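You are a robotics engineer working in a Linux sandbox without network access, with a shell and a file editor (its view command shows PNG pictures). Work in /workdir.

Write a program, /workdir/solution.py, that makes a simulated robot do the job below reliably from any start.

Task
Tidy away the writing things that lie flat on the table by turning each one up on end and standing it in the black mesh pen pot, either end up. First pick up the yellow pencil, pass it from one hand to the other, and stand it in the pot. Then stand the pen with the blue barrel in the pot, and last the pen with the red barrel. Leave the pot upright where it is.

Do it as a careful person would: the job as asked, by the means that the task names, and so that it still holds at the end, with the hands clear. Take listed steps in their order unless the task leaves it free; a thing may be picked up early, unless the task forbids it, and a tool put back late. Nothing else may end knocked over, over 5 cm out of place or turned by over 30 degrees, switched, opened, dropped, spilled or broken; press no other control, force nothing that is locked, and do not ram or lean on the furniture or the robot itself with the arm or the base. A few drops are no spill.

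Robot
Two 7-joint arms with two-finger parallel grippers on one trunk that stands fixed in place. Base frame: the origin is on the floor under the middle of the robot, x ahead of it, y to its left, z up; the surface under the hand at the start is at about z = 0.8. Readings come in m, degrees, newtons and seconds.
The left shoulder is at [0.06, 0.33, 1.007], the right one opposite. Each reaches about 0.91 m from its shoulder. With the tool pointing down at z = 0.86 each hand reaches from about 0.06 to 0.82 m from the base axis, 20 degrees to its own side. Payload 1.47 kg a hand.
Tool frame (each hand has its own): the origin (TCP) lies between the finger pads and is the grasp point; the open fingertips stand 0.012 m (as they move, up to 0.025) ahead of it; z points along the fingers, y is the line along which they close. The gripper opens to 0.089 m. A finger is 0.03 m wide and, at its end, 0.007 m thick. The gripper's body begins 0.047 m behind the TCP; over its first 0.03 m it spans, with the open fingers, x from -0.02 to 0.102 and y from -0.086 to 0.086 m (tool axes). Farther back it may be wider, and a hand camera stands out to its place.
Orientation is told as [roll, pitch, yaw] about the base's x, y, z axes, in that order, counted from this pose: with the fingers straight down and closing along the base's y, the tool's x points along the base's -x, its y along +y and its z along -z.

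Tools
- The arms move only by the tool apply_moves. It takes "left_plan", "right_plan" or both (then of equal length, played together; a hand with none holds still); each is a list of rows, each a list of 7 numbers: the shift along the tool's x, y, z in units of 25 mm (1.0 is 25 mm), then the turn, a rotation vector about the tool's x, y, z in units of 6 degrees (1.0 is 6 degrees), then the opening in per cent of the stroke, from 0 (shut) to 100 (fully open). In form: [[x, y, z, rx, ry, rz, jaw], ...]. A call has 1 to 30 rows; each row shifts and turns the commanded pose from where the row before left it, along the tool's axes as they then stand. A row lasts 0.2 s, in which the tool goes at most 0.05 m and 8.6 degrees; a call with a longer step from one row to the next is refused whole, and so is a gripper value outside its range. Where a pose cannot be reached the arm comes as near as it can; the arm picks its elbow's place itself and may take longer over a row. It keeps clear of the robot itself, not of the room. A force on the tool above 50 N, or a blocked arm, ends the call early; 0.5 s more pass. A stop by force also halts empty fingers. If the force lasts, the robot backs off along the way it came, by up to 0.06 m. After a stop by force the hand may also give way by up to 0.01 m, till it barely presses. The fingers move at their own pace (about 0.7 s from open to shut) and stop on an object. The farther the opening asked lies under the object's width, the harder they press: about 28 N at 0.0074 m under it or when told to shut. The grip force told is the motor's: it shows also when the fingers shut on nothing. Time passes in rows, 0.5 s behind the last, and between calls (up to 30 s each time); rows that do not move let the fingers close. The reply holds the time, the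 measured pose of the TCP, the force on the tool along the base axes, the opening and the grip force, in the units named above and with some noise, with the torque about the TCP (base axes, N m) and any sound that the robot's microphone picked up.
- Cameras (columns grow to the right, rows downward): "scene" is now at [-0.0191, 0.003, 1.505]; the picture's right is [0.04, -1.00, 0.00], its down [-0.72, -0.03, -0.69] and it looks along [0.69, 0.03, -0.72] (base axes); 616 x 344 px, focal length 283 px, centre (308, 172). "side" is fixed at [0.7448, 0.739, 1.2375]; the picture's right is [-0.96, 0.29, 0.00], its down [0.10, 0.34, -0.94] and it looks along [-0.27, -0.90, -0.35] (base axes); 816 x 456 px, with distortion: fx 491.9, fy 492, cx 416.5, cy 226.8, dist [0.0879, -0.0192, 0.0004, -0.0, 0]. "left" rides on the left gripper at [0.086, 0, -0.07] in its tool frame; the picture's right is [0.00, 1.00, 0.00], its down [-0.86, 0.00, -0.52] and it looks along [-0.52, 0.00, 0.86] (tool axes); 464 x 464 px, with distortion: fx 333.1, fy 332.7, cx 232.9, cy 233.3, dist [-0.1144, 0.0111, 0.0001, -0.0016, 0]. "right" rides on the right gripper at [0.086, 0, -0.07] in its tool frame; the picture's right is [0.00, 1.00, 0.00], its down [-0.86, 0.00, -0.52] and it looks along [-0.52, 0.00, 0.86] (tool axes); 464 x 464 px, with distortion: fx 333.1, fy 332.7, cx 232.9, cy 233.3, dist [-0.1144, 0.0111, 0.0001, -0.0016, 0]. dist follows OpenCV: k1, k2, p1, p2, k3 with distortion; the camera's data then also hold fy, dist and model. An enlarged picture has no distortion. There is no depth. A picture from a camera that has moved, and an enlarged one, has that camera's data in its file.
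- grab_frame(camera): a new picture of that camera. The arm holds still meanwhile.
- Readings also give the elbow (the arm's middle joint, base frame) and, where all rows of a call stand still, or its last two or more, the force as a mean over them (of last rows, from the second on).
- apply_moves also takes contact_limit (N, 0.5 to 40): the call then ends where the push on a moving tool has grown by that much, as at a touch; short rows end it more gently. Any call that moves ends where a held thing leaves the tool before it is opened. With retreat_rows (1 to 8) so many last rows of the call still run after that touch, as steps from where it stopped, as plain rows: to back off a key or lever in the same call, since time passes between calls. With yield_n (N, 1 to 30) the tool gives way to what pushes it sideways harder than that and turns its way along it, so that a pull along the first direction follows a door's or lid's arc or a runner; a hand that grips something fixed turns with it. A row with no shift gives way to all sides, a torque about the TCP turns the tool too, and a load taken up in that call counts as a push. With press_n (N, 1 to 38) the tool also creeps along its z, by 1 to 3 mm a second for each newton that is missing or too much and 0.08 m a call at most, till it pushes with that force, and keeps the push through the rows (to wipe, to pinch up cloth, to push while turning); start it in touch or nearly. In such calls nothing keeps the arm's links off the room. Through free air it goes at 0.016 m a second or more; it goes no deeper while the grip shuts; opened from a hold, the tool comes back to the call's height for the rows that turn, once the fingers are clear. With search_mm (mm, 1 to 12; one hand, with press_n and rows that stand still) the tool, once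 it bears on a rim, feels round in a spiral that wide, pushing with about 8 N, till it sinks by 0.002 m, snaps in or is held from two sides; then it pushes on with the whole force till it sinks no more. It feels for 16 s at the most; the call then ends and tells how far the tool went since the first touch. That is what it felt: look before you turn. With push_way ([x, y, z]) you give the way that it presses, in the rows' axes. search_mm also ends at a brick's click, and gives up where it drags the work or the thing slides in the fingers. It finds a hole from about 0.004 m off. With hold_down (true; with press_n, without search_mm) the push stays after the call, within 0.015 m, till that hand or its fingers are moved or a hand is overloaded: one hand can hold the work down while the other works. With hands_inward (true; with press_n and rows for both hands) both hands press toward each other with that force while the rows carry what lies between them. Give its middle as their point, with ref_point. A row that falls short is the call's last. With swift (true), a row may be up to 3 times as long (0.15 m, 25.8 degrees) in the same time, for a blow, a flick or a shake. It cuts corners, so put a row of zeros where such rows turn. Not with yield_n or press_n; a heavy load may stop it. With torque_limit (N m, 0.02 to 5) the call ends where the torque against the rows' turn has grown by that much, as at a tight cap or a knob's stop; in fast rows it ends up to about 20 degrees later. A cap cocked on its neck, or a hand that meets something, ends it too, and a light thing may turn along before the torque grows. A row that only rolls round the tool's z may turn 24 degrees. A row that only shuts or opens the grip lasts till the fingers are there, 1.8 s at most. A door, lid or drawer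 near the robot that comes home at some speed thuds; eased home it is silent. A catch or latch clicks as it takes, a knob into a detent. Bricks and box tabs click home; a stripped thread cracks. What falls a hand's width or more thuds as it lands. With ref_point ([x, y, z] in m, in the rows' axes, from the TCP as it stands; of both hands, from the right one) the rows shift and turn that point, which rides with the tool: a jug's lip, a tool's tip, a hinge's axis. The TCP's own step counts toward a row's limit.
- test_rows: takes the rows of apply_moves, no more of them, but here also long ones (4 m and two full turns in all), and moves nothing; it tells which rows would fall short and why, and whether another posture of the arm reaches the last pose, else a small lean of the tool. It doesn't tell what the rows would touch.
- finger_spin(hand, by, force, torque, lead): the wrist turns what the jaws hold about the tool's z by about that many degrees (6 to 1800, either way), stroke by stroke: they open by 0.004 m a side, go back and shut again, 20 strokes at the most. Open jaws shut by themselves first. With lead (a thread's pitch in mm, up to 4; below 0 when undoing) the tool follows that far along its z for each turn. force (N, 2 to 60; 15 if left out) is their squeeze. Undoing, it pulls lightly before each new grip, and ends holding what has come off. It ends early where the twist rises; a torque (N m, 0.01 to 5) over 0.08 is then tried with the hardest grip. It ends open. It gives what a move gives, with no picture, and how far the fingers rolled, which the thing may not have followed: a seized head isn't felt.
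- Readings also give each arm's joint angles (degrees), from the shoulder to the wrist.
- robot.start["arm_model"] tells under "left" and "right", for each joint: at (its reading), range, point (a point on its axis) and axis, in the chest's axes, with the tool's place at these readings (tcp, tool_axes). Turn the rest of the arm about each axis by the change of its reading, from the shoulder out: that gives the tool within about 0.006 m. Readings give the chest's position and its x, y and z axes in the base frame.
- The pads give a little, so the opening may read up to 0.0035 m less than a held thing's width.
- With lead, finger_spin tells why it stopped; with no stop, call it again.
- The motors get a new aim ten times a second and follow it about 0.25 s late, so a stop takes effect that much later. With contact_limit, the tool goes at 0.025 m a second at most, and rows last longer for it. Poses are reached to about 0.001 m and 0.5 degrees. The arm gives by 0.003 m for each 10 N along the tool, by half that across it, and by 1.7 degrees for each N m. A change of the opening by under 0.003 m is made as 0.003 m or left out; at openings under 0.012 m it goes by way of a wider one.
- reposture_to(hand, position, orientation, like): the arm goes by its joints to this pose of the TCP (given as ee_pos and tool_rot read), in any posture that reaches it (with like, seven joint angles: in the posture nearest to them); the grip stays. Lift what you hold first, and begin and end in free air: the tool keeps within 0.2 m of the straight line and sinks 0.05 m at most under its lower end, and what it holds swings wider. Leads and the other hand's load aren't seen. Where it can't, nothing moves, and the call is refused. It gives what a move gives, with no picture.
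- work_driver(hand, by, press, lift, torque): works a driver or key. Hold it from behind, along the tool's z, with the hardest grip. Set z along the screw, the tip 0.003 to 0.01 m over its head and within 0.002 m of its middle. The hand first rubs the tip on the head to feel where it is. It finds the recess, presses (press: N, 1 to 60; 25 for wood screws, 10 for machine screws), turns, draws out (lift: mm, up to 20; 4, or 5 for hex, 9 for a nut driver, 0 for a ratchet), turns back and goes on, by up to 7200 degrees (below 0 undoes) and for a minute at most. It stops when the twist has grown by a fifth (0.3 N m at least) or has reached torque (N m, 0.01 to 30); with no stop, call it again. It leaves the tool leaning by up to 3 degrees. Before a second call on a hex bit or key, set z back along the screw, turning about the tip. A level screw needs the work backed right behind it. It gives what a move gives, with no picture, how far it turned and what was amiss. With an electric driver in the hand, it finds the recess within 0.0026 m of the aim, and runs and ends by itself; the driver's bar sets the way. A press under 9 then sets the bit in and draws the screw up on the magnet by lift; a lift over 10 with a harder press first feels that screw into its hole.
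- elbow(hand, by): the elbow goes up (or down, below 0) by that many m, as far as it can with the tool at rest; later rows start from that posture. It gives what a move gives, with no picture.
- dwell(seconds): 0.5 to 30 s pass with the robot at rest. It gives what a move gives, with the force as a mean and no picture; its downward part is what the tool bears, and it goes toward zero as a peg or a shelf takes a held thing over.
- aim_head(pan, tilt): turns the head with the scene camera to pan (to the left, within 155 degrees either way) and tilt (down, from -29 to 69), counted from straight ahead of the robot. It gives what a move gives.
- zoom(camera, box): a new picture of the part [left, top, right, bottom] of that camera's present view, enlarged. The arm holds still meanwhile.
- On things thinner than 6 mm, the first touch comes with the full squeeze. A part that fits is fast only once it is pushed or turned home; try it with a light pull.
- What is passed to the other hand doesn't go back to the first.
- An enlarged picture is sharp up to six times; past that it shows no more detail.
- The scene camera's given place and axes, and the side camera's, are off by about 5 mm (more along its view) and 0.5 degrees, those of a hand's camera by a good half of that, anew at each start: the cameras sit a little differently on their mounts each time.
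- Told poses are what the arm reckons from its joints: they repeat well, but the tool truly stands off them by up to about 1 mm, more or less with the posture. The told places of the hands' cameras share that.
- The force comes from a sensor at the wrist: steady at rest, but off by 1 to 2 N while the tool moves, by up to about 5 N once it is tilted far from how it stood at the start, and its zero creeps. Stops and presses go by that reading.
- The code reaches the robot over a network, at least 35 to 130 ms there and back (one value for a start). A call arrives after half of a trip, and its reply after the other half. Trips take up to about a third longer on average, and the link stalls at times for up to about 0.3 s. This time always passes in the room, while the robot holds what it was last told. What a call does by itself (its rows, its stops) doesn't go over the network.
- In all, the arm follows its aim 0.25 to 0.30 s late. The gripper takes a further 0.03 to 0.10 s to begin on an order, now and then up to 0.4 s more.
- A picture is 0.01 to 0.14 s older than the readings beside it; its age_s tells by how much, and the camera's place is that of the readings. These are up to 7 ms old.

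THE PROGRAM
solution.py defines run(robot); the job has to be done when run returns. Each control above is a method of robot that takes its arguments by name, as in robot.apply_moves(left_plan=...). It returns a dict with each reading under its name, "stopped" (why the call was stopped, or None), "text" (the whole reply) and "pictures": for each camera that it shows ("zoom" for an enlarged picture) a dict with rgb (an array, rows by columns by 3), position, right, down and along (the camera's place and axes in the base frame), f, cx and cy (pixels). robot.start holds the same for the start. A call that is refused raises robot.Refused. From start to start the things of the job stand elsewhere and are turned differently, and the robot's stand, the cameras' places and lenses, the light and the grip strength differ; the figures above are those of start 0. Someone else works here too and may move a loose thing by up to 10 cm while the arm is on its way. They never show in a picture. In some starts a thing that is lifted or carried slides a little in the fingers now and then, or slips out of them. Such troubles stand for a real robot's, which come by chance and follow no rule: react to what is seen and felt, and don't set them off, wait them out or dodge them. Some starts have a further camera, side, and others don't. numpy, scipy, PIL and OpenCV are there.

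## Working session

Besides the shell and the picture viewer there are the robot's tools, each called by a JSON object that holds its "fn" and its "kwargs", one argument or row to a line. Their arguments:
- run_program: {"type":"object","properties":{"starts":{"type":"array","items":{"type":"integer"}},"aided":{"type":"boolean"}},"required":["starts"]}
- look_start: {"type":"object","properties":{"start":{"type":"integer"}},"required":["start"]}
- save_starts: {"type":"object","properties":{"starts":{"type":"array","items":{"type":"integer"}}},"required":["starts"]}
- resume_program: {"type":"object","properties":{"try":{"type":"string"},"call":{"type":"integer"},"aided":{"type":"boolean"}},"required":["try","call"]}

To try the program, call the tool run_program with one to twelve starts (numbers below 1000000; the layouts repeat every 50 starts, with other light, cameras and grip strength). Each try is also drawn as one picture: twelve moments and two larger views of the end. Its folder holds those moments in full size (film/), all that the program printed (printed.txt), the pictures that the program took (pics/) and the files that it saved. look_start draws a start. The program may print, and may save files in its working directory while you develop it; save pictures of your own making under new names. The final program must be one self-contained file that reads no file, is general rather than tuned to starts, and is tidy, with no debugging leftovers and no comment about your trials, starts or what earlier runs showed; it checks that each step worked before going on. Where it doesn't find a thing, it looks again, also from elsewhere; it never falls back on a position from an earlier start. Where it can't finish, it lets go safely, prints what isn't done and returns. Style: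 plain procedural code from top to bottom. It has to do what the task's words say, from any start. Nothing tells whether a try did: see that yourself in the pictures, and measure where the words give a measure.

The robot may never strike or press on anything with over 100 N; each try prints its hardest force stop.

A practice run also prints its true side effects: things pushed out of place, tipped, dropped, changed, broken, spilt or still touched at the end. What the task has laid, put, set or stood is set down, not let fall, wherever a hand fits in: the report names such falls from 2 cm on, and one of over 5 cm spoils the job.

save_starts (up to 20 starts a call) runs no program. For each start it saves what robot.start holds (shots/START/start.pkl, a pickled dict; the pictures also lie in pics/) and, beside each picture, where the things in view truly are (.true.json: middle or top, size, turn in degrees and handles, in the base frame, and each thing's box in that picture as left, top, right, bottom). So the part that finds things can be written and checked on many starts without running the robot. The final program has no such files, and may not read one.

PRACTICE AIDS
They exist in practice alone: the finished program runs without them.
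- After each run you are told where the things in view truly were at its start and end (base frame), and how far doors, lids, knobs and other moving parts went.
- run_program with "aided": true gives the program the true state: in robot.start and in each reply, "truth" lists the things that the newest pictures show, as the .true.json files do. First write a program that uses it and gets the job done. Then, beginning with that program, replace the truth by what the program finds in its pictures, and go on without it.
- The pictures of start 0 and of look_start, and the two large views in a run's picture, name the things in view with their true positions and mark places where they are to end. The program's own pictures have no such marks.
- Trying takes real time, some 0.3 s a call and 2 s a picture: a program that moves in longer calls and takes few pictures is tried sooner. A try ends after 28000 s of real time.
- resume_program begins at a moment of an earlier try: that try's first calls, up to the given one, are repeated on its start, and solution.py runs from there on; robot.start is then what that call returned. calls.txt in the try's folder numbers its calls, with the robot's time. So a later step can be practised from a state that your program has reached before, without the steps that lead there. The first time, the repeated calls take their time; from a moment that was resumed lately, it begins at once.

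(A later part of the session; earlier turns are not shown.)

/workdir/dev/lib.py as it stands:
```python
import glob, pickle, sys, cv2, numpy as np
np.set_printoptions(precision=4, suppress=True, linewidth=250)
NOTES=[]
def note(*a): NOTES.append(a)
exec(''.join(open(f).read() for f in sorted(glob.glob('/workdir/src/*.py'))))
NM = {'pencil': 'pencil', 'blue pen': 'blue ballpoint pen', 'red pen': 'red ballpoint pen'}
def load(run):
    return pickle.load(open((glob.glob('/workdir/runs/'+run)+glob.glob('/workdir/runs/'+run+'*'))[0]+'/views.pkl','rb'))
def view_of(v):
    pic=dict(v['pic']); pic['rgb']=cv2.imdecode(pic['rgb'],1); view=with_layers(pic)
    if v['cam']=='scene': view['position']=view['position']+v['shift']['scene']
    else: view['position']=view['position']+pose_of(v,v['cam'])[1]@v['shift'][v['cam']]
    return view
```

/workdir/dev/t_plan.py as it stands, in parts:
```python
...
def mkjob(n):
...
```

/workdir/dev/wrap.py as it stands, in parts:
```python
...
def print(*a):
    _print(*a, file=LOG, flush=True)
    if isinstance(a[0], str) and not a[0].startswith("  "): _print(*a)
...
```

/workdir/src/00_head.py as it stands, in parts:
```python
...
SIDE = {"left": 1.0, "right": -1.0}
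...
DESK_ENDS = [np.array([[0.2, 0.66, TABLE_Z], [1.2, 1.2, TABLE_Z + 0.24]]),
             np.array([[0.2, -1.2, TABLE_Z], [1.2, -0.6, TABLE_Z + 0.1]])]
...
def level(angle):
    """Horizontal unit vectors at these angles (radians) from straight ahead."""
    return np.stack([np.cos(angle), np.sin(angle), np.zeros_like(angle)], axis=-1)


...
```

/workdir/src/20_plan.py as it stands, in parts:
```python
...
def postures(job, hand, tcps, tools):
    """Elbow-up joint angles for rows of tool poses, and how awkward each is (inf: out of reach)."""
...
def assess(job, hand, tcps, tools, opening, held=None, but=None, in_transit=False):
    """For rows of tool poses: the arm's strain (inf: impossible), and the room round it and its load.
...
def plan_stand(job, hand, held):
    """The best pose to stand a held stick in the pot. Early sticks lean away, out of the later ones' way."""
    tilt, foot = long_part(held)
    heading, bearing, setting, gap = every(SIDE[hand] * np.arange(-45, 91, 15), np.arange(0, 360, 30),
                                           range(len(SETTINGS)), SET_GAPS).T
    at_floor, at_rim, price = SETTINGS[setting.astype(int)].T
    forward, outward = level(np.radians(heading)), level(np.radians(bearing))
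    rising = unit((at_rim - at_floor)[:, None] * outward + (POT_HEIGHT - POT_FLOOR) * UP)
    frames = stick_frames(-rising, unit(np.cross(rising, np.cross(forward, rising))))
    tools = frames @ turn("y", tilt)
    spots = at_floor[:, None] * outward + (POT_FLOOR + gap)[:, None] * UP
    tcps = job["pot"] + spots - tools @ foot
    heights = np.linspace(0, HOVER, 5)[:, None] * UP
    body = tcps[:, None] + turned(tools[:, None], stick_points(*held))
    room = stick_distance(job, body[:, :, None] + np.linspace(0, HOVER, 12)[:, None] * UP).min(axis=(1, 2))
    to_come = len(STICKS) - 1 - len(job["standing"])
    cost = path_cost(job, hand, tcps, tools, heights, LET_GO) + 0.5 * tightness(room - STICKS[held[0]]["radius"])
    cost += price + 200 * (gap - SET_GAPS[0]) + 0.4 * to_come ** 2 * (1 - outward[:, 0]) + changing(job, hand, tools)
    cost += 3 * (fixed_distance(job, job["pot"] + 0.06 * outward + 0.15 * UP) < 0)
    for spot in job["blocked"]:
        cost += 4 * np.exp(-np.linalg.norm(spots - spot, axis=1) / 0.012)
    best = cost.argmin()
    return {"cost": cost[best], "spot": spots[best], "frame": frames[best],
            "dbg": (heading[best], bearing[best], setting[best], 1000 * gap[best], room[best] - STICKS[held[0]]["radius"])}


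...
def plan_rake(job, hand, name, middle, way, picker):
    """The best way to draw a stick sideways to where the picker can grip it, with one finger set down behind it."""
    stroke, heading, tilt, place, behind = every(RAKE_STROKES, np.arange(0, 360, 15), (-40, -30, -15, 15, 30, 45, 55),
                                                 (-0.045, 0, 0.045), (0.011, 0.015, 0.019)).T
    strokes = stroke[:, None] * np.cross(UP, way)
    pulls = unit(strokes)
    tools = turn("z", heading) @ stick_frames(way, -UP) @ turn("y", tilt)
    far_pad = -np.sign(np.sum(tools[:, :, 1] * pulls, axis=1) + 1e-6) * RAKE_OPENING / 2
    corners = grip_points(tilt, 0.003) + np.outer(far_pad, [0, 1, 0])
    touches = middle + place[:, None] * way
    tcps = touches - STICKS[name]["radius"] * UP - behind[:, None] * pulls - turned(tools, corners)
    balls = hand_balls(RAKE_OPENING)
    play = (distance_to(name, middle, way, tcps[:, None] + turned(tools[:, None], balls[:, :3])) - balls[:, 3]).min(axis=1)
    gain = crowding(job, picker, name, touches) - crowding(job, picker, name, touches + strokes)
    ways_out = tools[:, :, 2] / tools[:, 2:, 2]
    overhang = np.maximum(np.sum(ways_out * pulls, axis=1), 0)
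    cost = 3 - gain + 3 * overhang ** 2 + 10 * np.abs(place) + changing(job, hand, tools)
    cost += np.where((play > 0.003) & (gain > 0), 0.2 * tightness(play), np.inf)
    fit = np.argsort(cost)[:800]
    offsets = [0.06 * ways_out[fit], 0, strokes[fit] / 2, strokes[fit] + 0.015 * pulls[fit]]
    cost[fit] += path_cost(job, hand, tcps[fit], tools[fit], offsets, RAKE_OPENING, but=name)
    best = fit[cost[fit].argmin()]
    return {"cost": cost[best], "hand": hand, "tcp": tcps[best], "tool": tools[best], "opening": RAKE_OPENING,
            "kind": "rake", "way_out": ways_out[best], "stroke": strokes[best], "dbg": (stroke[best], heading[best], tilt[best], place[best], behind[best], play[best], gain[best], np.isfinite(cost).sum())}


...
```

```bash
cd /workdir && sed -i 's/    fit = np.argsort(cost)\[:800\]/    fit = np.isfinite(cost)/; s/    best = fit\[cost\[fit\].argmin()\]/    best = cost.argmin()/' src/20_plan.py && cat > /tmp/e.py <<'EOF'
import sys; sys.path.insert(0,'dev')
from t_plan import *
import lib
src=open('src/20_plan.py').read().replace('''    best = cost.argmin()
    return {"cost": cost[best], "hand": hand, "tcp": tcps[best], "tool": tools[best], "opening": RAKE''','''    best = cost.argmin(); DBG.update(locals())
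    return {"cost": cost[best], "hand": hand, "tcp": tcps[best], "tool": tools[best], "opening": RAKE''')
lib.DBG={}; exec(src,lib.__dict__)
for o,pot,m,a in (([0.818,-0.046],[0.624,-0.062],[0.778,-0.092],81),([0.868,0.004],[0.786,0.06],[0.832,-0.074],83),([0.868,-0.046],[0.722,-0.031],[0.83,-0.17],92),([0.818,-0.046],[0.7,0.1],[0.785,-0.1],90)):
    job=mkjob(1); o=np.array([*o,.8]); job['boxes']=DESK_ENDS+[np.array([o+[0,-0.18,0],o+[0.3,0.18,0.277]])]; job['pot']=np.array([*pot,.8]); m=np.array([*m,.805]); w=level(np.radians(np.float64(a))); job['lying']={'blue pen':(m,w)}
    for hand in SIDE:
        p=lib.plan_rake(job,hand,'blue pen',m,w,hand); D=lib.DBG; f=D['fit']; print(hand,p['cost'],np.array(p['dbg']))
        t,R=D['tcps'][f],D['tools'][f]; j,st=postures(job,hand,t,R); rooms=np.min([assess(job,hand,t+of,R,0.05,None,'blue pen')[1] for of in D['offsets']],0)
        k=np.argsort(-np.where(np.isfinite(st),rooms,-1))[:2]
        for i in k: print('   ',[round(float(D[x][f][i]),3) for x in ('stroke','heading','tilt','place','behind','play')],rooms[i].round(4),st[i].round(1),j[i].round())
EOF
python3 /tmp/e.py
```

```text
left inf [ -0.08     0.     -40.      -0.045    0.011    0.0047  -5.0222   0.    ]
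    [0.04, 225.0, 55.0, 0.045, 0.019, 0.004] -0.0155 2.0 [ 15.  61.  20.  67.  62.  13. -93.]
    [0.04, 120.0, -40.0, 0.045, 0.019, 0.006] -0.0168 1.0 [  41.   76.  -25.   35.  -13.   49. -113.]
right inf [ -0.08     0.     -40.      -0.045    0.011    0.0047  -5.0263   0.    ]
    [0.04, 330.0, 55.0, -0.045, 0.019, 0.007] -0.0033 0.6 [   7.   45.    4.   89.   89.   30. -118.]
    [0.04, 330.0, 55.0, -0.045, 0.015, 0.003] -0.0045 0.7 [   8.   45.    4.   90.   91.   30. -119.]
left inf [ -0.08     0.     -40.      -0.045    0.011    0.0047  -4.8184   0.    ]
    [0.08, 225.0, 55.0, 0.0, 0.019, 0.004] -0.0241 1.4 [ 20.  78.  19.  39.  34.  19. -64.]
    [0.04, 225.0, 55.0, 0.0, 0.019, 0.004] -0.0241 1.4 [ 20.  78.  19.  39.  34.  19. -64.]
right 14.433512687777418 [  0.08   315.      55.      -0.045    0.019    0.004    5.3531   2.    ]
    [0.08, 315.0, 55.0, -0.045, 0.019, 0.004] 0.0012 3.1 [   5.   57.   18.   73.   79.    9. -104.]
    [0.04, 315.0, 55.0, -0.045, 0.019, 0.004] 0.0012 3.1 [   5.   57.   18.   73.   79.    9. -104.]
left inf [ -0.08     0.     -40.      -0.045    0.011    0.0047  -4.2514   0.    ]
    [0.04, 0.0, -40.0, -0.045, 0.011, 0.005] -0.1847 inf [  66.  115.  146.   35.  127.  132. -139.]
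    [0.04, 0.0, -40.0, -0.045, 0.015, 0.006] -0.1405 inf [  56.  113.  152.   40.  134.  115. -132.]
right 6.9947535579784965 [  0.08   330.      55.      -0.045    0.015    0.0034   5.8001   2.    ]
    [0.08, 330.0, 55.0, -0.045, 0.015, 0.003] 0.0027 0.0 [  -9.   60.   14.   65.   57.   45. -105.]
    [0.04, 330.0, 55.0, -0.045, 0.015, 0.003] 0.0027 0.0 [  -9.   60.   14.   65.   57.   45. -105.]
left inf [ -0.08     0.     -40.      -0.045    0.011    0.0047  -4.2378   0.    ]
    [0.08, 225.0, 55.0, 0.0, 0.019, 0.004] -0.0069 6.9 [ 18.  69.  25.  63.  18.  -2. -47.]
    [0.08, 225.0, 55.0, -0.045, 0.019, 0.004] -0.0069 4.7 [ 27.  75.  16.  49.  19.   4. -39.]
right inf [ -0.08     0.     -40.      -0.045    0.011    0.0047  -4.6301   0.    ]
    [0.08, 225.0, 55.0, -0.045, 0.019, 0.004] -0.0069 0.0 [ 45.  61. -33.  72. -37.  43. 103.]
    [0.08, 315.0, 55.0, 0.045, 0.019, 0.004] -0.0069 2.1 [  16.   52.    7.   79.   93.   17. -112.]
```

```bash
cd /workdir && wc -l src/*.py dev/wrap.py && cat src/00_head.py src/20_plan.py
```

```text
  107 src/00_head.py
  263 src/10_see.py
  341 src/20_plan.py
  499 src/30_act.py
   60 dev/wrap.py
 1270 total
"""Stand the pencil (passed from hand to hand), the blue pen and the red pen in the mesh pot.

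A writing thing is called a stick here; its pose is its middle and the way to its point.
It is gripped near one end by a tilted hand, with its long part in view of the hand's camera.
Half a turn of the wrist then hangs it upright, so that it can be lowered into the pot.
Lengths are in m; angles are in degrees unless they come from np.radians.
"""
import itertools

import cv2
import numpy as np
from scipy.spatial.transform import Rotation

TABLE_Z = 0.8
UP = np.array([0.0, 0.0, 1.0])
TOOL_DOWN = np.diag([-1.0, 1.0, -1.0])
SIDE = {"left": 1.0, "right": -1.0}
OTHER = {"left": "right", "right": "left"}

STROKE = 0.089
FINGER_END = 0.025
FINGER_HALF = 0.015
FINGER_THICK = 0.007
PAD_CORNER = np.array([-0.01, 0.0, 0.02])           # about where the pads hold a stick
CAMERA_PLACE = np.array([0.086, 0.0, -0.07])
CAMERA_TILT = 31                                    # of its view, toward the fingers
CAMERA_CLEAR_VIEW = np.array([-0.4, 0.0, 0.92])     # from a hand's camera, past the fingertips

POT_RADIUS = 0.039
POT_HEIGHT = 0.098
POT_FLOOR = 0.004

ELBOW_STRAIGHT = 35                     # the elbow joint's angle when the arm is all but stretched
UPPER_ARM = np.array([0.15, 0.37])      # about where the left upper arm is, seen from above, when parked
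BOX_MARGIN = 0.02                       # kept round tall things, whose place is known only roughly
TILTS = {25: 0.5, 35: 0.0, 45: 0.3}     # tilts of the hand against a stick, and their costs
TAKE_DEPTH = 0.012                      # how deep the taking hand's pads reach round the pencil
TAKE_OPENING = 0.032
LET_GO = 0.020                          # the opening that frees a stick in the pot
SET_GAPS = (0.005, 0.010)               # between a stick's foot and the pot's floor as it is let go
HOVER = POT_HEIGHT + 0.015              # the way down from over the rim
RAKE_OPENING = 0.05                     # while one finger draws a stick along the table
RAKE_STROKES = (-0.08, -0.04, 0.04, 0.08)
DETOUR_COST = 6.0                       # of moving a stick into the open before gripping it

# Ways to set a stick in the pot: how far from the middle it meets the floor and the rim's level,
# both counted the way it leans, and the cost. The first ones lean it on the rim, where it stays put.
SETTINGS = np.array([(0.008, 0.029, 0.0), (0.016, 0.029, 0.3), (0.023, 0.029, 0.8),
                     (-0.005, 0.005, 1.5), (-0.022, -0.016, 2.0)])

# The desk's cluttered ends, as boxes (lowest and highest corner) that the arms stay out of.
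DESK_ENDS = [np.array([[0.2, 0.66, TABLE_Z], [1.2, 1.2, TABLE_Z + 0.24]]),
             np.array([[0.2, -1.2, TABLE_Z], [1.2, -0.6, TABLE_Z + 0.1]])]

# Stretches along each stick, counted from its middle toward its point: its ends, the coloured
# barrel and the black rubber. "holds" are the places, near either end, where it is gripped.
# "edge" is the share of its full colour below which the barrel is taken to have ended.
PEN = {"radius": 0.005, "ends": (-0.072, 0.065), "barrel": (-0.063, 0.014),
       "rubber": (0.016, 0.050), "holds": (-0.050, 0.041), "edge": 0.33}
STICKS = {
    "pencil": {"radius": 0.004, "ends": (-0.086, 0.086), "barrel": (-0.062, 0.072),
               "ferrule": -0.069, "cone": 0.076, "holds": (-0.052, 0.055), "edge": 0.52},
    "blue pen": PEN,
    "red pen": PEN,
}


# ---------------------------------------------------------------- geometry

def unit(v):
    return v / np.maximum(np.linalg.norm(v, axis=-1, keepdims=True), 1e-9)


def level(angle):
    """Horizontal unit vectors at these angles (radians) from straight ahead."""
    return np.stack([np.cos(angle), np.sin(angle), np.zeros_like(angle)], axis=-1)


def turn(axis, degrees):
    """Rotation matrices about the x, y or z axis."""
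    vectors = np.radians(degrees)[..., None] * np.eye(3)["xyz".index(axis)]
    return Rotation.from_rotvec(vectors).as_matrix()


def turned(matrices, vectors):
    return np.einsum("...ij,...j->...i", matrices, vectors)


def every(*choices):
    """All combinations of the choices, one to a row."""
    return np.stack(np.meshgrid(*choices, indexing="ij"), axis=-1).reshape(-1, len(choices))


def climb(score, guesses, step, keep=3):
    """Refine the best few guesses on ever finer grids; return the winner and its score."""
    scores = np.concatenate([score(guesses[i:i + 2000]) for i in range(0, len(guesses), 2000)])
    around = every(*[(0, -1, 1, -0.5, 0.5)] * len(step)) * step
    results = []
    for best in guesses[np.argsort(-scores)[:keep]]:
        for scale in (1, 1, 0.5, 0.5, 0.25, 0.12):
            near = best + around * scale
            values = score(near)
            best = near[values.argmax()]
        results.append((best, values.max()))
    return max(results, key=lambda result: result[1])


# ---------------------------------------------------------------- the arms and the room round them

def pose_of(job, hand):
    """The TCP and the tool's axes (as columns), from the latest readings."""
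    rotation = Rotation.from_euler("xyz", job["now"][hand + "_tool_rot"], degrees=True)
    return np.array(job["now"][hand + "_ee_pos"]), rotation.as_matrix() @ TOOL_DOWN


def turn_needed(job, hand, tools):
    """The angle between the hand as it stands and each of these tool axes."""
    return np.degrees(Rotation.from_matrix(pose_of(job, hand)[1].T @ tools).magnitude())


def arm_frames(job, hand, joints):
    """For rows of joint angles: each joint's point and axis, the TCP and the tool's axes."""
    model = job["arms"][hand]
    rotation = np.tile(np.array(job["now"]["chest axes"]).T, (len(joints), 1, 1))
    origin = np.array(job["now"]["chest position"])
    points, axes = [], []
    for angles, at, point, axis in zip(joints.T, model["at"], model["point"], model["axis"]):
        points.append(origin + rotation @ point)
        axes.append(rotation @ axis)
        rotation = rotation @ Rotation.from_rotvec(np.outer(angles - at, axis), degrees=True).as_matrix()
        origin = points[-1] - rotation @ point
    return (np.stack(points, axis=1), np.stack(axes, axis=1),
            origin + rotation @ model["tcp"], rotation @ np.array(model["tool_axes"]).T)


def postures(job, hand, tcps, tools):
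    """Elbow-up joint angles for rows of tool poses, and how awkward each is (inf: out of reach)."""
    model = job["arms"][hand]
    low, high = np.array(model["range"]).T
    low[3] = ELBOW_STRAIGHT
    reach = tcps - 0.25 * tools[:, :, 2] - model["point"][0]
    rest = np.tile([0.0, 10.0, -15.0, 90.0, 0.0, 70.0, 0.0], (len(tcps), 1))
    rest[:, 0] = 15 - SIDE[hand] * np.degrees(np.arctan2(reach[:, 1], reach[:, 0]))
    joints = rest.copy()
    for step in range(30):
        points, axes, tcp, tool = arm_frames(job, hand, joints)
        miss = np.hstack([tcps - tcp, 0.2 * (tools[:, :, 2] - tool[:, :, 2])])
        slopes = np.concatenate([np.cross(axes, tcp[:, None] - points),
                                 0.2 * np.cross(axes, tool[:, None, :, 2])], axis=2)
        jacobian = slopes.transpose(0, 2, 1)
        relax = np.radians(rest - joints) * (0.2 if step < 20 else 0.0)
        pull = np.linalg.solve(jacobian @ slopes + 1e-4 * np.eye(6), (miss - turned(jacobian, relax))[..., None])
        change = np.degrees(relax + turned(slopes, pull[..., 0]))
        change /= np.maximum(1, np.abs(change).max(axis=1, keepdims=True) / 20)
        joints = np.clip(joints + change, low, high)
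    spin = np.arctan2(np.sum(np.cross(tool[:, :, 0], tools[:, :, 0]) * axes[:, 6], axis=1),
                      np.sum(tool[:, :, 0] * tools[:, :, 0], axis=1))
    joints[:, 6] = (joints[:, 6] + np.degrees(spin) + 180) % 360 - 180
    to_other_arm = np.linalg.norm(points[:, 5, :2] - UPPER_ARM * [1, -SIDE[hand]], axis=1)
    excess = [(ELBOW_STRAIGHT + 15 - joints[:, 3]) / 15, (joints[:, 3] - 150) / 10,
              (np.abs(joints[:, 4]) - 70) / 25, (30 - joints[:, 5]) / 12,
              (np.abs(joints[:, 6]) - 140) / 12, (0.3 - to_other_arm) / 0.05]
    strain = np.sum(np.maximum(excess, 0) ** 2, axis=0)
    for tcp, tool in job["missed"][hand]:
        apart = np.linalg.norm(tcps - tcp, axis=1) + 0.2 * np.linalg.norm(tools[:, :, 2] - tool[:, 2], axis=1)
        strain += 3 * np.exp(-apart / 0.06)
    return joints, np.where(np.linalg.norm(miss, axis=1) < 0.001, strain, np.inf)


def stick_points(name, middle, way):
    """Points along a stick, from its back end to its point."""
    return middle[..., None, :] + np.linspace(*STICKS[name]["ends"], 15)[:, None] * way[..., None, :]


def hand_balls(opening, held=None):
    """Balls (x, y, z, radius; tool frame) that fill out a hand up to the wrist, and what it holds."""
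    balls = [(0.092, 0, -0.082, 0.021), (0.055, 0, -0.107, 0.012), (-0.042, 0, -0.101, 0.027),
             (0, 0, -0.165, 0.043), (0, 0, -0.205, 0.046), (0, 0, -0.245, 0.052)]
    for side in (-1, 1):
        pad = side * opening / 2
        balls += [(x, pad + side * 0.0035, z, 0.005) for x in (-0.011, 0, 0.011) for z in (0.021, 0.009, -0.006)]
        balls += [(0, pad + side * 0.007, 0.008, 0.007), (0, pad + side * 0.012, -0.021, 0.015),
                  (0, pad + side * 0.027, -0.035, 0.014), (0, pad + side * 0.042, -0.045, 0.012),
                  (0, side * 0.027, -0.068, 0.028), (0, 0, -0.068, 0.027),
                  (0, side * 0.020, -0.100, 0.034), (0, side * 0.010, -0.130, 0.039)]
    if held is not None:
        balls += [(*point, STICKS[held[0]]["radius"]) for point in stick_points(*held)]
    return np.array(balls)


def fixed_distance(job, points):
    """Distance from the points to the pot's wall and to the boxes."""
    offset = points - job["pot"]
    distances = [np.hypot(np.linalg.norm(offset[..., :2], axis=-1) - POT_RADIUS,
                          np.maximum(offset[..., 2] - POT_HEIGHT, 0)) - 0.002]
    margin = BOX_MARGIN * np.clip(offset[..., 2] / 0.08, 0.1, 1)
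    for low, high in job["boxes"]:
        outside = np.maximum(low - points, points - high)
        distances.append(np.linalg.norm(np.maximum(outside, 0), axis=-1) + np.minimum(outside.max(axis=-1), 0) - margin)
    return np.min(distances, axis=0)


def distance_to(name, middle, way, points):
    """Distance from the points to one stick."""
    nearest = middle + np.clip((points - middle) @ way, *STICKS[name]["ends"])[..., None] * way
    return np.linalg.norm(points - nearest, axis=-1) - STICKS[name]["radius"]


def stick_distance(job, points, but=None):
    """Distance from the points to the sticks that are not in a hand."""
    poses = {**job["lying"], **job["standing"]}
    distances = [distance_to(name, *pose, points) for name, pose in poses.items() if name != but]
    return np.min([np.ones(points.shape[:-1]), *distances], axis=0)


def free_distance(job, points, but=None):
    return np.minimum(fixed_distance(job, points), stick_distance(job, points, but))


def assess(job, hand, tcps, tools, opening, held=None, but=None, in_transit=False):
    """For rows of tool poses: the arm's strain (inf: impossible), and the room round it and its load.

    In transit, the fingers keep off the table too, and everything keeps off the other hand."""
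    joints, strain = postures(job, hand, tcps, tools)
    balls = hand_balls(opening, held)
    points = arm_frames(job, hand, joints)[0]
    forearm = points[:, None, 5] + np.linspace(0, 0.6, 4)[:, None] * (points[:, None, 3] - points[:, None, 5])
    centres = np.concatenate([tcps[:, None] + turned(tools[:, None], balls[:, :3]), forearm], axis=1)
    radii = np.append(balls[:, 3], [0.06] * 4)
    over_table = np.where((radii > 0.02) | in_transit, centres[..., 2] - TABLE_Z, np.inf)
    distances = np.minimum(fixed_distance(job, centres), over_table)
    if in_transit:
        other = OTHER[hand]
        tcp, tool = pose_of(job, other)
        balls = hand_balls(job["now"][other + "_gripper_width"], job["held"].get(other))
        gaps = np.linalg.norm(centres[:, :, None] - tcp - balls[:, :3] @ tool.T, axis=-1) - balls[:, 3]
        distances = np.minimum(distances, gaps.min(axis=-1))
    room = (distances - radii).min(axis=1)
    return (np.where(room > 0.001, strain, np.inf),
            np.minimum(room, (stick_distance(job, centres, but) - radii).min(axis=1)))


def path_cost(job, hand, tcps, tools, offsets, opening, held=None, but=None):
    """The cost of each pose together with its way in, which leads through the offsets."""
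    stations = np.concatenate([tcps + offset for offset in offsets])
    strain, room = assess(job, hand, stations, np.tile(tools, (len(offsets), 1, 1)), opening, held, but)
    return strain.reshape(len(offsets), -1).max(axis=0) + tightness(room.reshape(len(offsets), -1).min(axis=0))


def tightness(room):
    return 8 * np.exp(-room / 0.008)


# ---------------------------------------------------------------- choosing poses

def stick_frames(ahead, away):
    """Tool axes of an untilted hand: x along the stick's long part, z away from the hand."""
    ahead, away = np.broadcast_arrays(ahead, away)
    return np.stack([ahead, np.cross(away, ahead), away], axis=-1)


def grip_points(tilts, depths):
    """Where a stick's axis crosses the pads (tool frame), so deep behind their foremost corner."""
    angles = np.radians(tilts)
    return np.stack([depths * np.sin(angles) - FINGER_HALF * np.clip(tilts / 15, -1, 1),
                     0 * angles, FINGER_END - depths * np.cos(angles)], axis=-1)


def in_tool(name, middle, way, tcp, tool):
    return name, (middle - tcp) @ tool, way @ tool


def long_part(held):
    """Of a held stick: the hand's tilt against it, and its far end in the tool frame."""
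    name, middle, way = held
    back, point = (middle + end * way for end in STICKS[name]["ends"])
    foot, ahead = (point, way) if way @ [1, 0, 1] > 0 else (back, -way)
    return np.degrees(np.arctan2(ahead[2], ahead[0])), foot


def changing(job, hand, tools):
    """A small cost for turning the hand, so that a second look does not upset a good choice."""
    return np.minimum(turn_needed(job, hand, tools) / 30, 1.0)


def plan_stand(job, hand, held):
    """The best pose to stand a held stick in the pot. Early sticks lean away, out of the later ones' way."""
    tilt, foot = long_part(held)
    heading, bearing, setting, gap = every(SIDE[hand] * np.arange(-45, 91, 15), np.arange(0, 360, 30),
                                           range(len(SETTINGS)), SET_GAPS).T
    at_floor, at_rim, price = SETTINGS[setting.astype(int)].T
    forward, outward = level(np.radians(heading)), level(np.radians(bearing))
    rising = unit((at_rim - at_floor)[:, None] * outward + (POT_HEIGHT - POT_FLOOR) * UP)
    frames = stick_frames(-rising, unit(np.cross(rising, np.cross(forward, rising))))
    tools = frames @ turn("y", tilt)
    spots = at_floor[:, None] * outward + (POT_FLOOR + gap)[:, None] * UP
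    tcps = job["pot"] + spots - tools @ foot
    heights = np.linspace(0, HOVER, 5)[:, None] * UP
    body = tcps[:, None] + turned(tools[:, None], stick_points(*held))
    room = stick_distance(job, body[:, :, None] + np.linspace(0, HOVER, 12)[:, None] * UP).min(axis=(1, 2))
    to_come = len(STICKS) - 1 - len(job["standing"])
    cost = path_cost(job, hand, tcps, tools, heights, LET_GO) + 0.5 * tightness(room - STICKS[held[0]]["radius"])
    cost += price + 200 * (gap - SET_GAPS[0]) + 0.4 * to_come ** 2 * (1 - outward[:, 0]) + changing(job, hand, tools)
    cost += 3 * (fixed_distance(job, job["pot"] + 0.06 * outward + 0.15 * UP) < 0)
    for spot in job["blocked"]:
        cost += 4 * np.exp(-np.linalg.norm(spots - spot, axis=1) / 0.012)
    best = cost.argmin()
    return {"cost": cost[best], "spot": spots[best], "frame": frames[best],
            "dbg": (heading[best], bearing[best], setting[best], 1000 * gap[best], room[best] - STICKS[held[0]]["radius"])}


def plan_grasp(job, hand, name, middle, way, tilt_costs, anyhow=False):
    """The best grip on a lying stick. With anyhow, it need only serve to shift it along the table."""
    stick = STICKS[name]
    rolls = (-8, -4, 0, 4, 8) if anyhow else (-4, 0, 4)
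    inward = np.arange(-0.01, 0.1, 0.015) if anyhow else (0,)
    sign, tilt, roll, inward = every((1, -1), list(tilt_costs), rolls, inward).T
    places = np.where(sign > 0, *stick["holds"]) + sign * inward
    tools = stick_frames(sign[:, None] * way, -UP) @ turn("x", roll) @ turn("y", tilt)
    plans = []
    for play, price in ((0.018, 0.0), (0.010, 0.5)):
        opening = 2 * stick["radius"] + 0.002 + play
        depths = stick["radius"] - (opening / 2 + FINGER_THICK) * np.abs(np.sin(np.radians(roll)))
        tcps = middle + places[:, None] * way - turned(tools, grip_points(tilt, depths))
        cost = path_cost(job, hand, tcps, tools, [height * UP for height in (0, 0.03, 0.06)], opening, but=name)
        cost += np.array([tilt_costs[t] for t in tilt]) + price + 0.3 * (sign < 0) + changing(job, hand, tools)
        cost += 6 * (1 - depths / stick["radius"])
        best = cost.argmin()
        plans.append({"cost": cost[best], "hand": hand, "tcp": tcps[best], "tool": tools[best],
                      "opening": opening, "kind": "shift" if anyhow else "grip", "way_out": UP,
                      "held": in_tool(name, middle, way, tcps[best], tools[best]),
                      "dbg": (sign[best], tilt[best], roll[best], inward[best], play)})
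    return cheapest(plans)


def plan_rake(job, hand, name, middle, way, picker):
    """The best way to draw a stick sideways to where the picker can grip it, with one finger set down behind it."""
    stroke, heading, tilt, place, behind = every(RAKE_STROKES, np.arange(0, 360, 15), (-40, -30, -15, 15, 30, 45, 55),
                                                 (-0.045, 0, 0.045), (0.011, 0.015, 0.019)).T
    strokes = stroke[:, None] * np.cross(UP, way)
    pulls = unit(strokes)
    tools = turn("z", heading) @ stick_frames(way, -UP) @ turn("y", tilt)
    far_pad = -np.sign(np.sum(tools[:, :, 1] * pulls, axis=1) + 1e-6) * RAKE_OPENING / 2
    corners = grip_points(tilt, 0.003) + np.outer(far_pad, [0, 1, 0])
    touches = middle + place[:, None] * way
    tcps = touches - STICKS[name]["radius"] * UP - behind[:, None] * pulls - turned(tools, corners)
    balls = hand_balls(RAKE_OPENING)
    play = (distance_to(name, middle, way, tcps[:, None] + turned(tools[:, None], balls[:, :3])) - balls[:, 3]).min(axis=1)
    gain = crowding(job, picker, name, touches) - crowding(job, picker, name, touches + strokes)
    ways_out = tools[:, :, 2] / tools[:, 2:, 2]
    overhang = np.maximum(np.sum(ways_out * pulls, axis=1), 0)
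    cost = 3 - gain + 3 * overhang ** 2 + 10 * np.abs(place) + changing(job, hand, tools)
    cost += np.where((play > 0.003) & (gain > 0), 0.2 * tightness(play), np.inf)
    fit = np.isfinite(cost)
    offsets = [0.06 * ways_out[fit], 0, strokes[fit] / 2, strokes[fit] + 0.015 * pulls[fit]]
    cost[fit] += path_cost(job, hand, tcps[fit], tools[fit], offsets, RAKE_OPENING, but=name)
    best = cost.argmin()
    return {"cost": cost[best], "hand": hand, "tcp": tcps[best], "tool": tools[best], "opening": RAKE_OPENING,
            "kind": "rake", "way_out": ways_out[best], "stroke": strokes[best], "dbg": (stroke[best], heading[best], tilt[best], place[best], behind[best], play[best], gain[best], np.isfinite(cost).sum())}


def crowding(job, hand, name, spots):
    """How bad these spots are for gripping a stick: hemmed in, or too far from or near to the arm."""
    reach = np.linalg.norm((spots - job["arms"][hand]["point"][0])[..., :2], axis=-1)
    return 40 * (np.maximum(0.1 - free_distance(job, spots, name), 0)
                 + np.maximum(reach - 0.62, 0) + np.maximum(0.45 - spots[..., 0], 0))


def plan_lay(job, hand):
    """The pose that lays the held stick down in the open, where it is easy to grip anew."""
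    held = name, middle, way = job["held"][hand]
    tcp, tool = pose_of(job, hand)
    x, y, heading = every(np.arange(0.48, 0.7, 0.05), SIDE[hand] * np.arange(-0.05, 0.26, 0.05), np.arange(0, 360, 30)).T
    middles = np.column_stack([x, y, 0 * x + TABLE_Z + STICKS[name]["radius"]])
    frames = stick_frames(level(np.radians(heading)), -UP)
    tools = frames @ turn("y", long_part(held)[0])
    tcps = middles - tools @ middle
    later = []
    for flip in (0, 180):
        grips = frames @ turn("z", flip)
        later.append(path_cost(job, hand, middles - 0.05 * grips[:, :, 0] + 0.025 * UP, grips @ turn("y", 35), [0], 0.03))
    cost = path_cost(job, hand, tcps, tools, [0, 0.05 * UP], 0.03, held) + np.min(later, axis=0)
    cost += 5 * np.linalg.norm(tcps - tcp, axis=1) + turn_needed(job, hand, tools) / 90
    cost += crowding(job, hand, name, stick_points(name, middles, frames[:, :, 0])).max(axis=1)
    best = cost.argmin()
    return tcps[best], tools[best]


def plan_view(job, hand, target):
    """A pose from which the hand's camera looks steeply down at a point from close by."""
    heading, tilt, distance = every(np.arange(0, 360, 20), (-40, -25, -12, 0, 15, 30), (0.28, 0.35, 0.45)).T
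    tools = stick_frames(level(np.radians(heading)), -UP) @ turn("y", tilt)
    tcps = target - turned(tools, CAMERA_PLACE + distance[:, None] * CAMERA_CLEAR_VIEW)
    strain, room = assess(job, hand, tcps, tools, STROKE)
    slant = np.linalg.norm((tools @ CAMERA_CLEAR_VIEW)[:, :2], axis=1)
    cost = (strain + tightness(room - 0.02) + 10 * distance + 4 * slant + turn_needed(job, hand, tools) / 180
            + 2 * np.linalg.norm(tcps - pose_of(job, hand)[0], axis=1))
    best = cost.argmin()
    return {"cost": cost[best], "hand": hand, "tcp": tcps[best], "tool": tools[best]}


def cheapest(plans):
    return min(plans, key=lambda plan: plan["cost"])


def standing_costs(job, hands, name):
    """For each hand and each tilt of its grip, how much harder it is to stand the stick than at best."""
    costs = {hand: {} for hand in hands}
    for hand, tilt in itertools.product(hands, TILTS):
        way = turn("y", -tilt)[:, 0]
        middle = grip_points(tilt, STICKS[name]["radius"]) - STICKS[name]["holds"][0] * way
        costs[hand][tilt] = TILTS[tilt] + min(plan_stand(job, hand, (name, middle, way))["cost"], 50)
    least = min(min(by_tilt.values()) for by_tilt in costs.values())
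    return {hand: {tilt: cost - least for tilt, cost in by_tilt.items()} for hand, by_tilt in costs.items()}


def taking_pose(name, middle, way, giver_tcp, giver_tool, tilts):
    """The pose that takes a stick by the end which the other hand leaves free, pads parallel to its pads."""
    toward = np.sign(np.sum((giver_tcp - middle) * way, axis=-1))
    ahead = toward[..., None] * way
    tools = stick_frames(ahead, np.cross(giver_tool[..., 1], ahead)) @ turn("y", tilts)
    places = np.where(toward > 0, *STICKS[name]["holds"])
    return middle + places[..., None] * way - turned(tools, grip_points(tilts, TAKE_DEPTH)), tools


def plan_pass(job, giver, tilt_costs):
    """Where the giving hand offers its stick, and at which tilt the other hand takes it."""
    held = name, middle, way = job["held"][giver]
    x, y, z, heading, tilt = every((0.48, 0.56), (-0.15, 0, 0.15), TABLE_Z + np.array([0.08, 0.16]),
                                   -SIDE[giver] * np.array([70, 90, 110]), list(tilt_costs)).T
    middles = np.column_stack([x, y, z])
    tools = stick_frames(level(np.radians(heading)), -UP) @ turn("y", long_part(held)[0])
    tcps = middles - tools @ middle
    taker_tcps, taker_tools = taking_pose(name, middles, tools @ way, tcps, tools, tilt)
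    balls = hand_balls(TAKE_OPENING)
    between = ((tcps[:, None] + turned(tools[:, None], balls[:, :3]))[:, None]
               - (taker_tcps[:, None] + turned(taker_tools[:, None], balls[:, :3]))[:, :, None])
    room = (np.linalg.norm(between, axis=-1) - balls[:, 3] - balls[:, 3, None]).min(axis=(1, 2))
    cost = (path_cost(job, giver, tcps, tools, [0, -0.06 * tools[:, :, 2]], TAKE_OPENING, held)
            + path_cost(job, OTHER[giver], taker_tcps, taker_tools, [0, -0.06 * taker_tools[:, :, 2]], TAKE_OPENING)
            + tightness(room) + np.array([tilt_costs[t] for t in tilt]) + 5 * (z - TABLE_Z) + np.abs(y)
            + np.exp(-free_distance(job, stick_points(name, middles, tools @ way) * [1, 1, 0]
                                    + TABLE_Z * UP).min(axis=1) / 0.04))
    best = cost.argmin()
    return {"cost": cost[best], "tcp": tcps[best], "tool": tools[best], "tilt": tilt[best],
            "dbg": (x[best], y[best], z[best], heading[best], tilt[best], room[best])}
```

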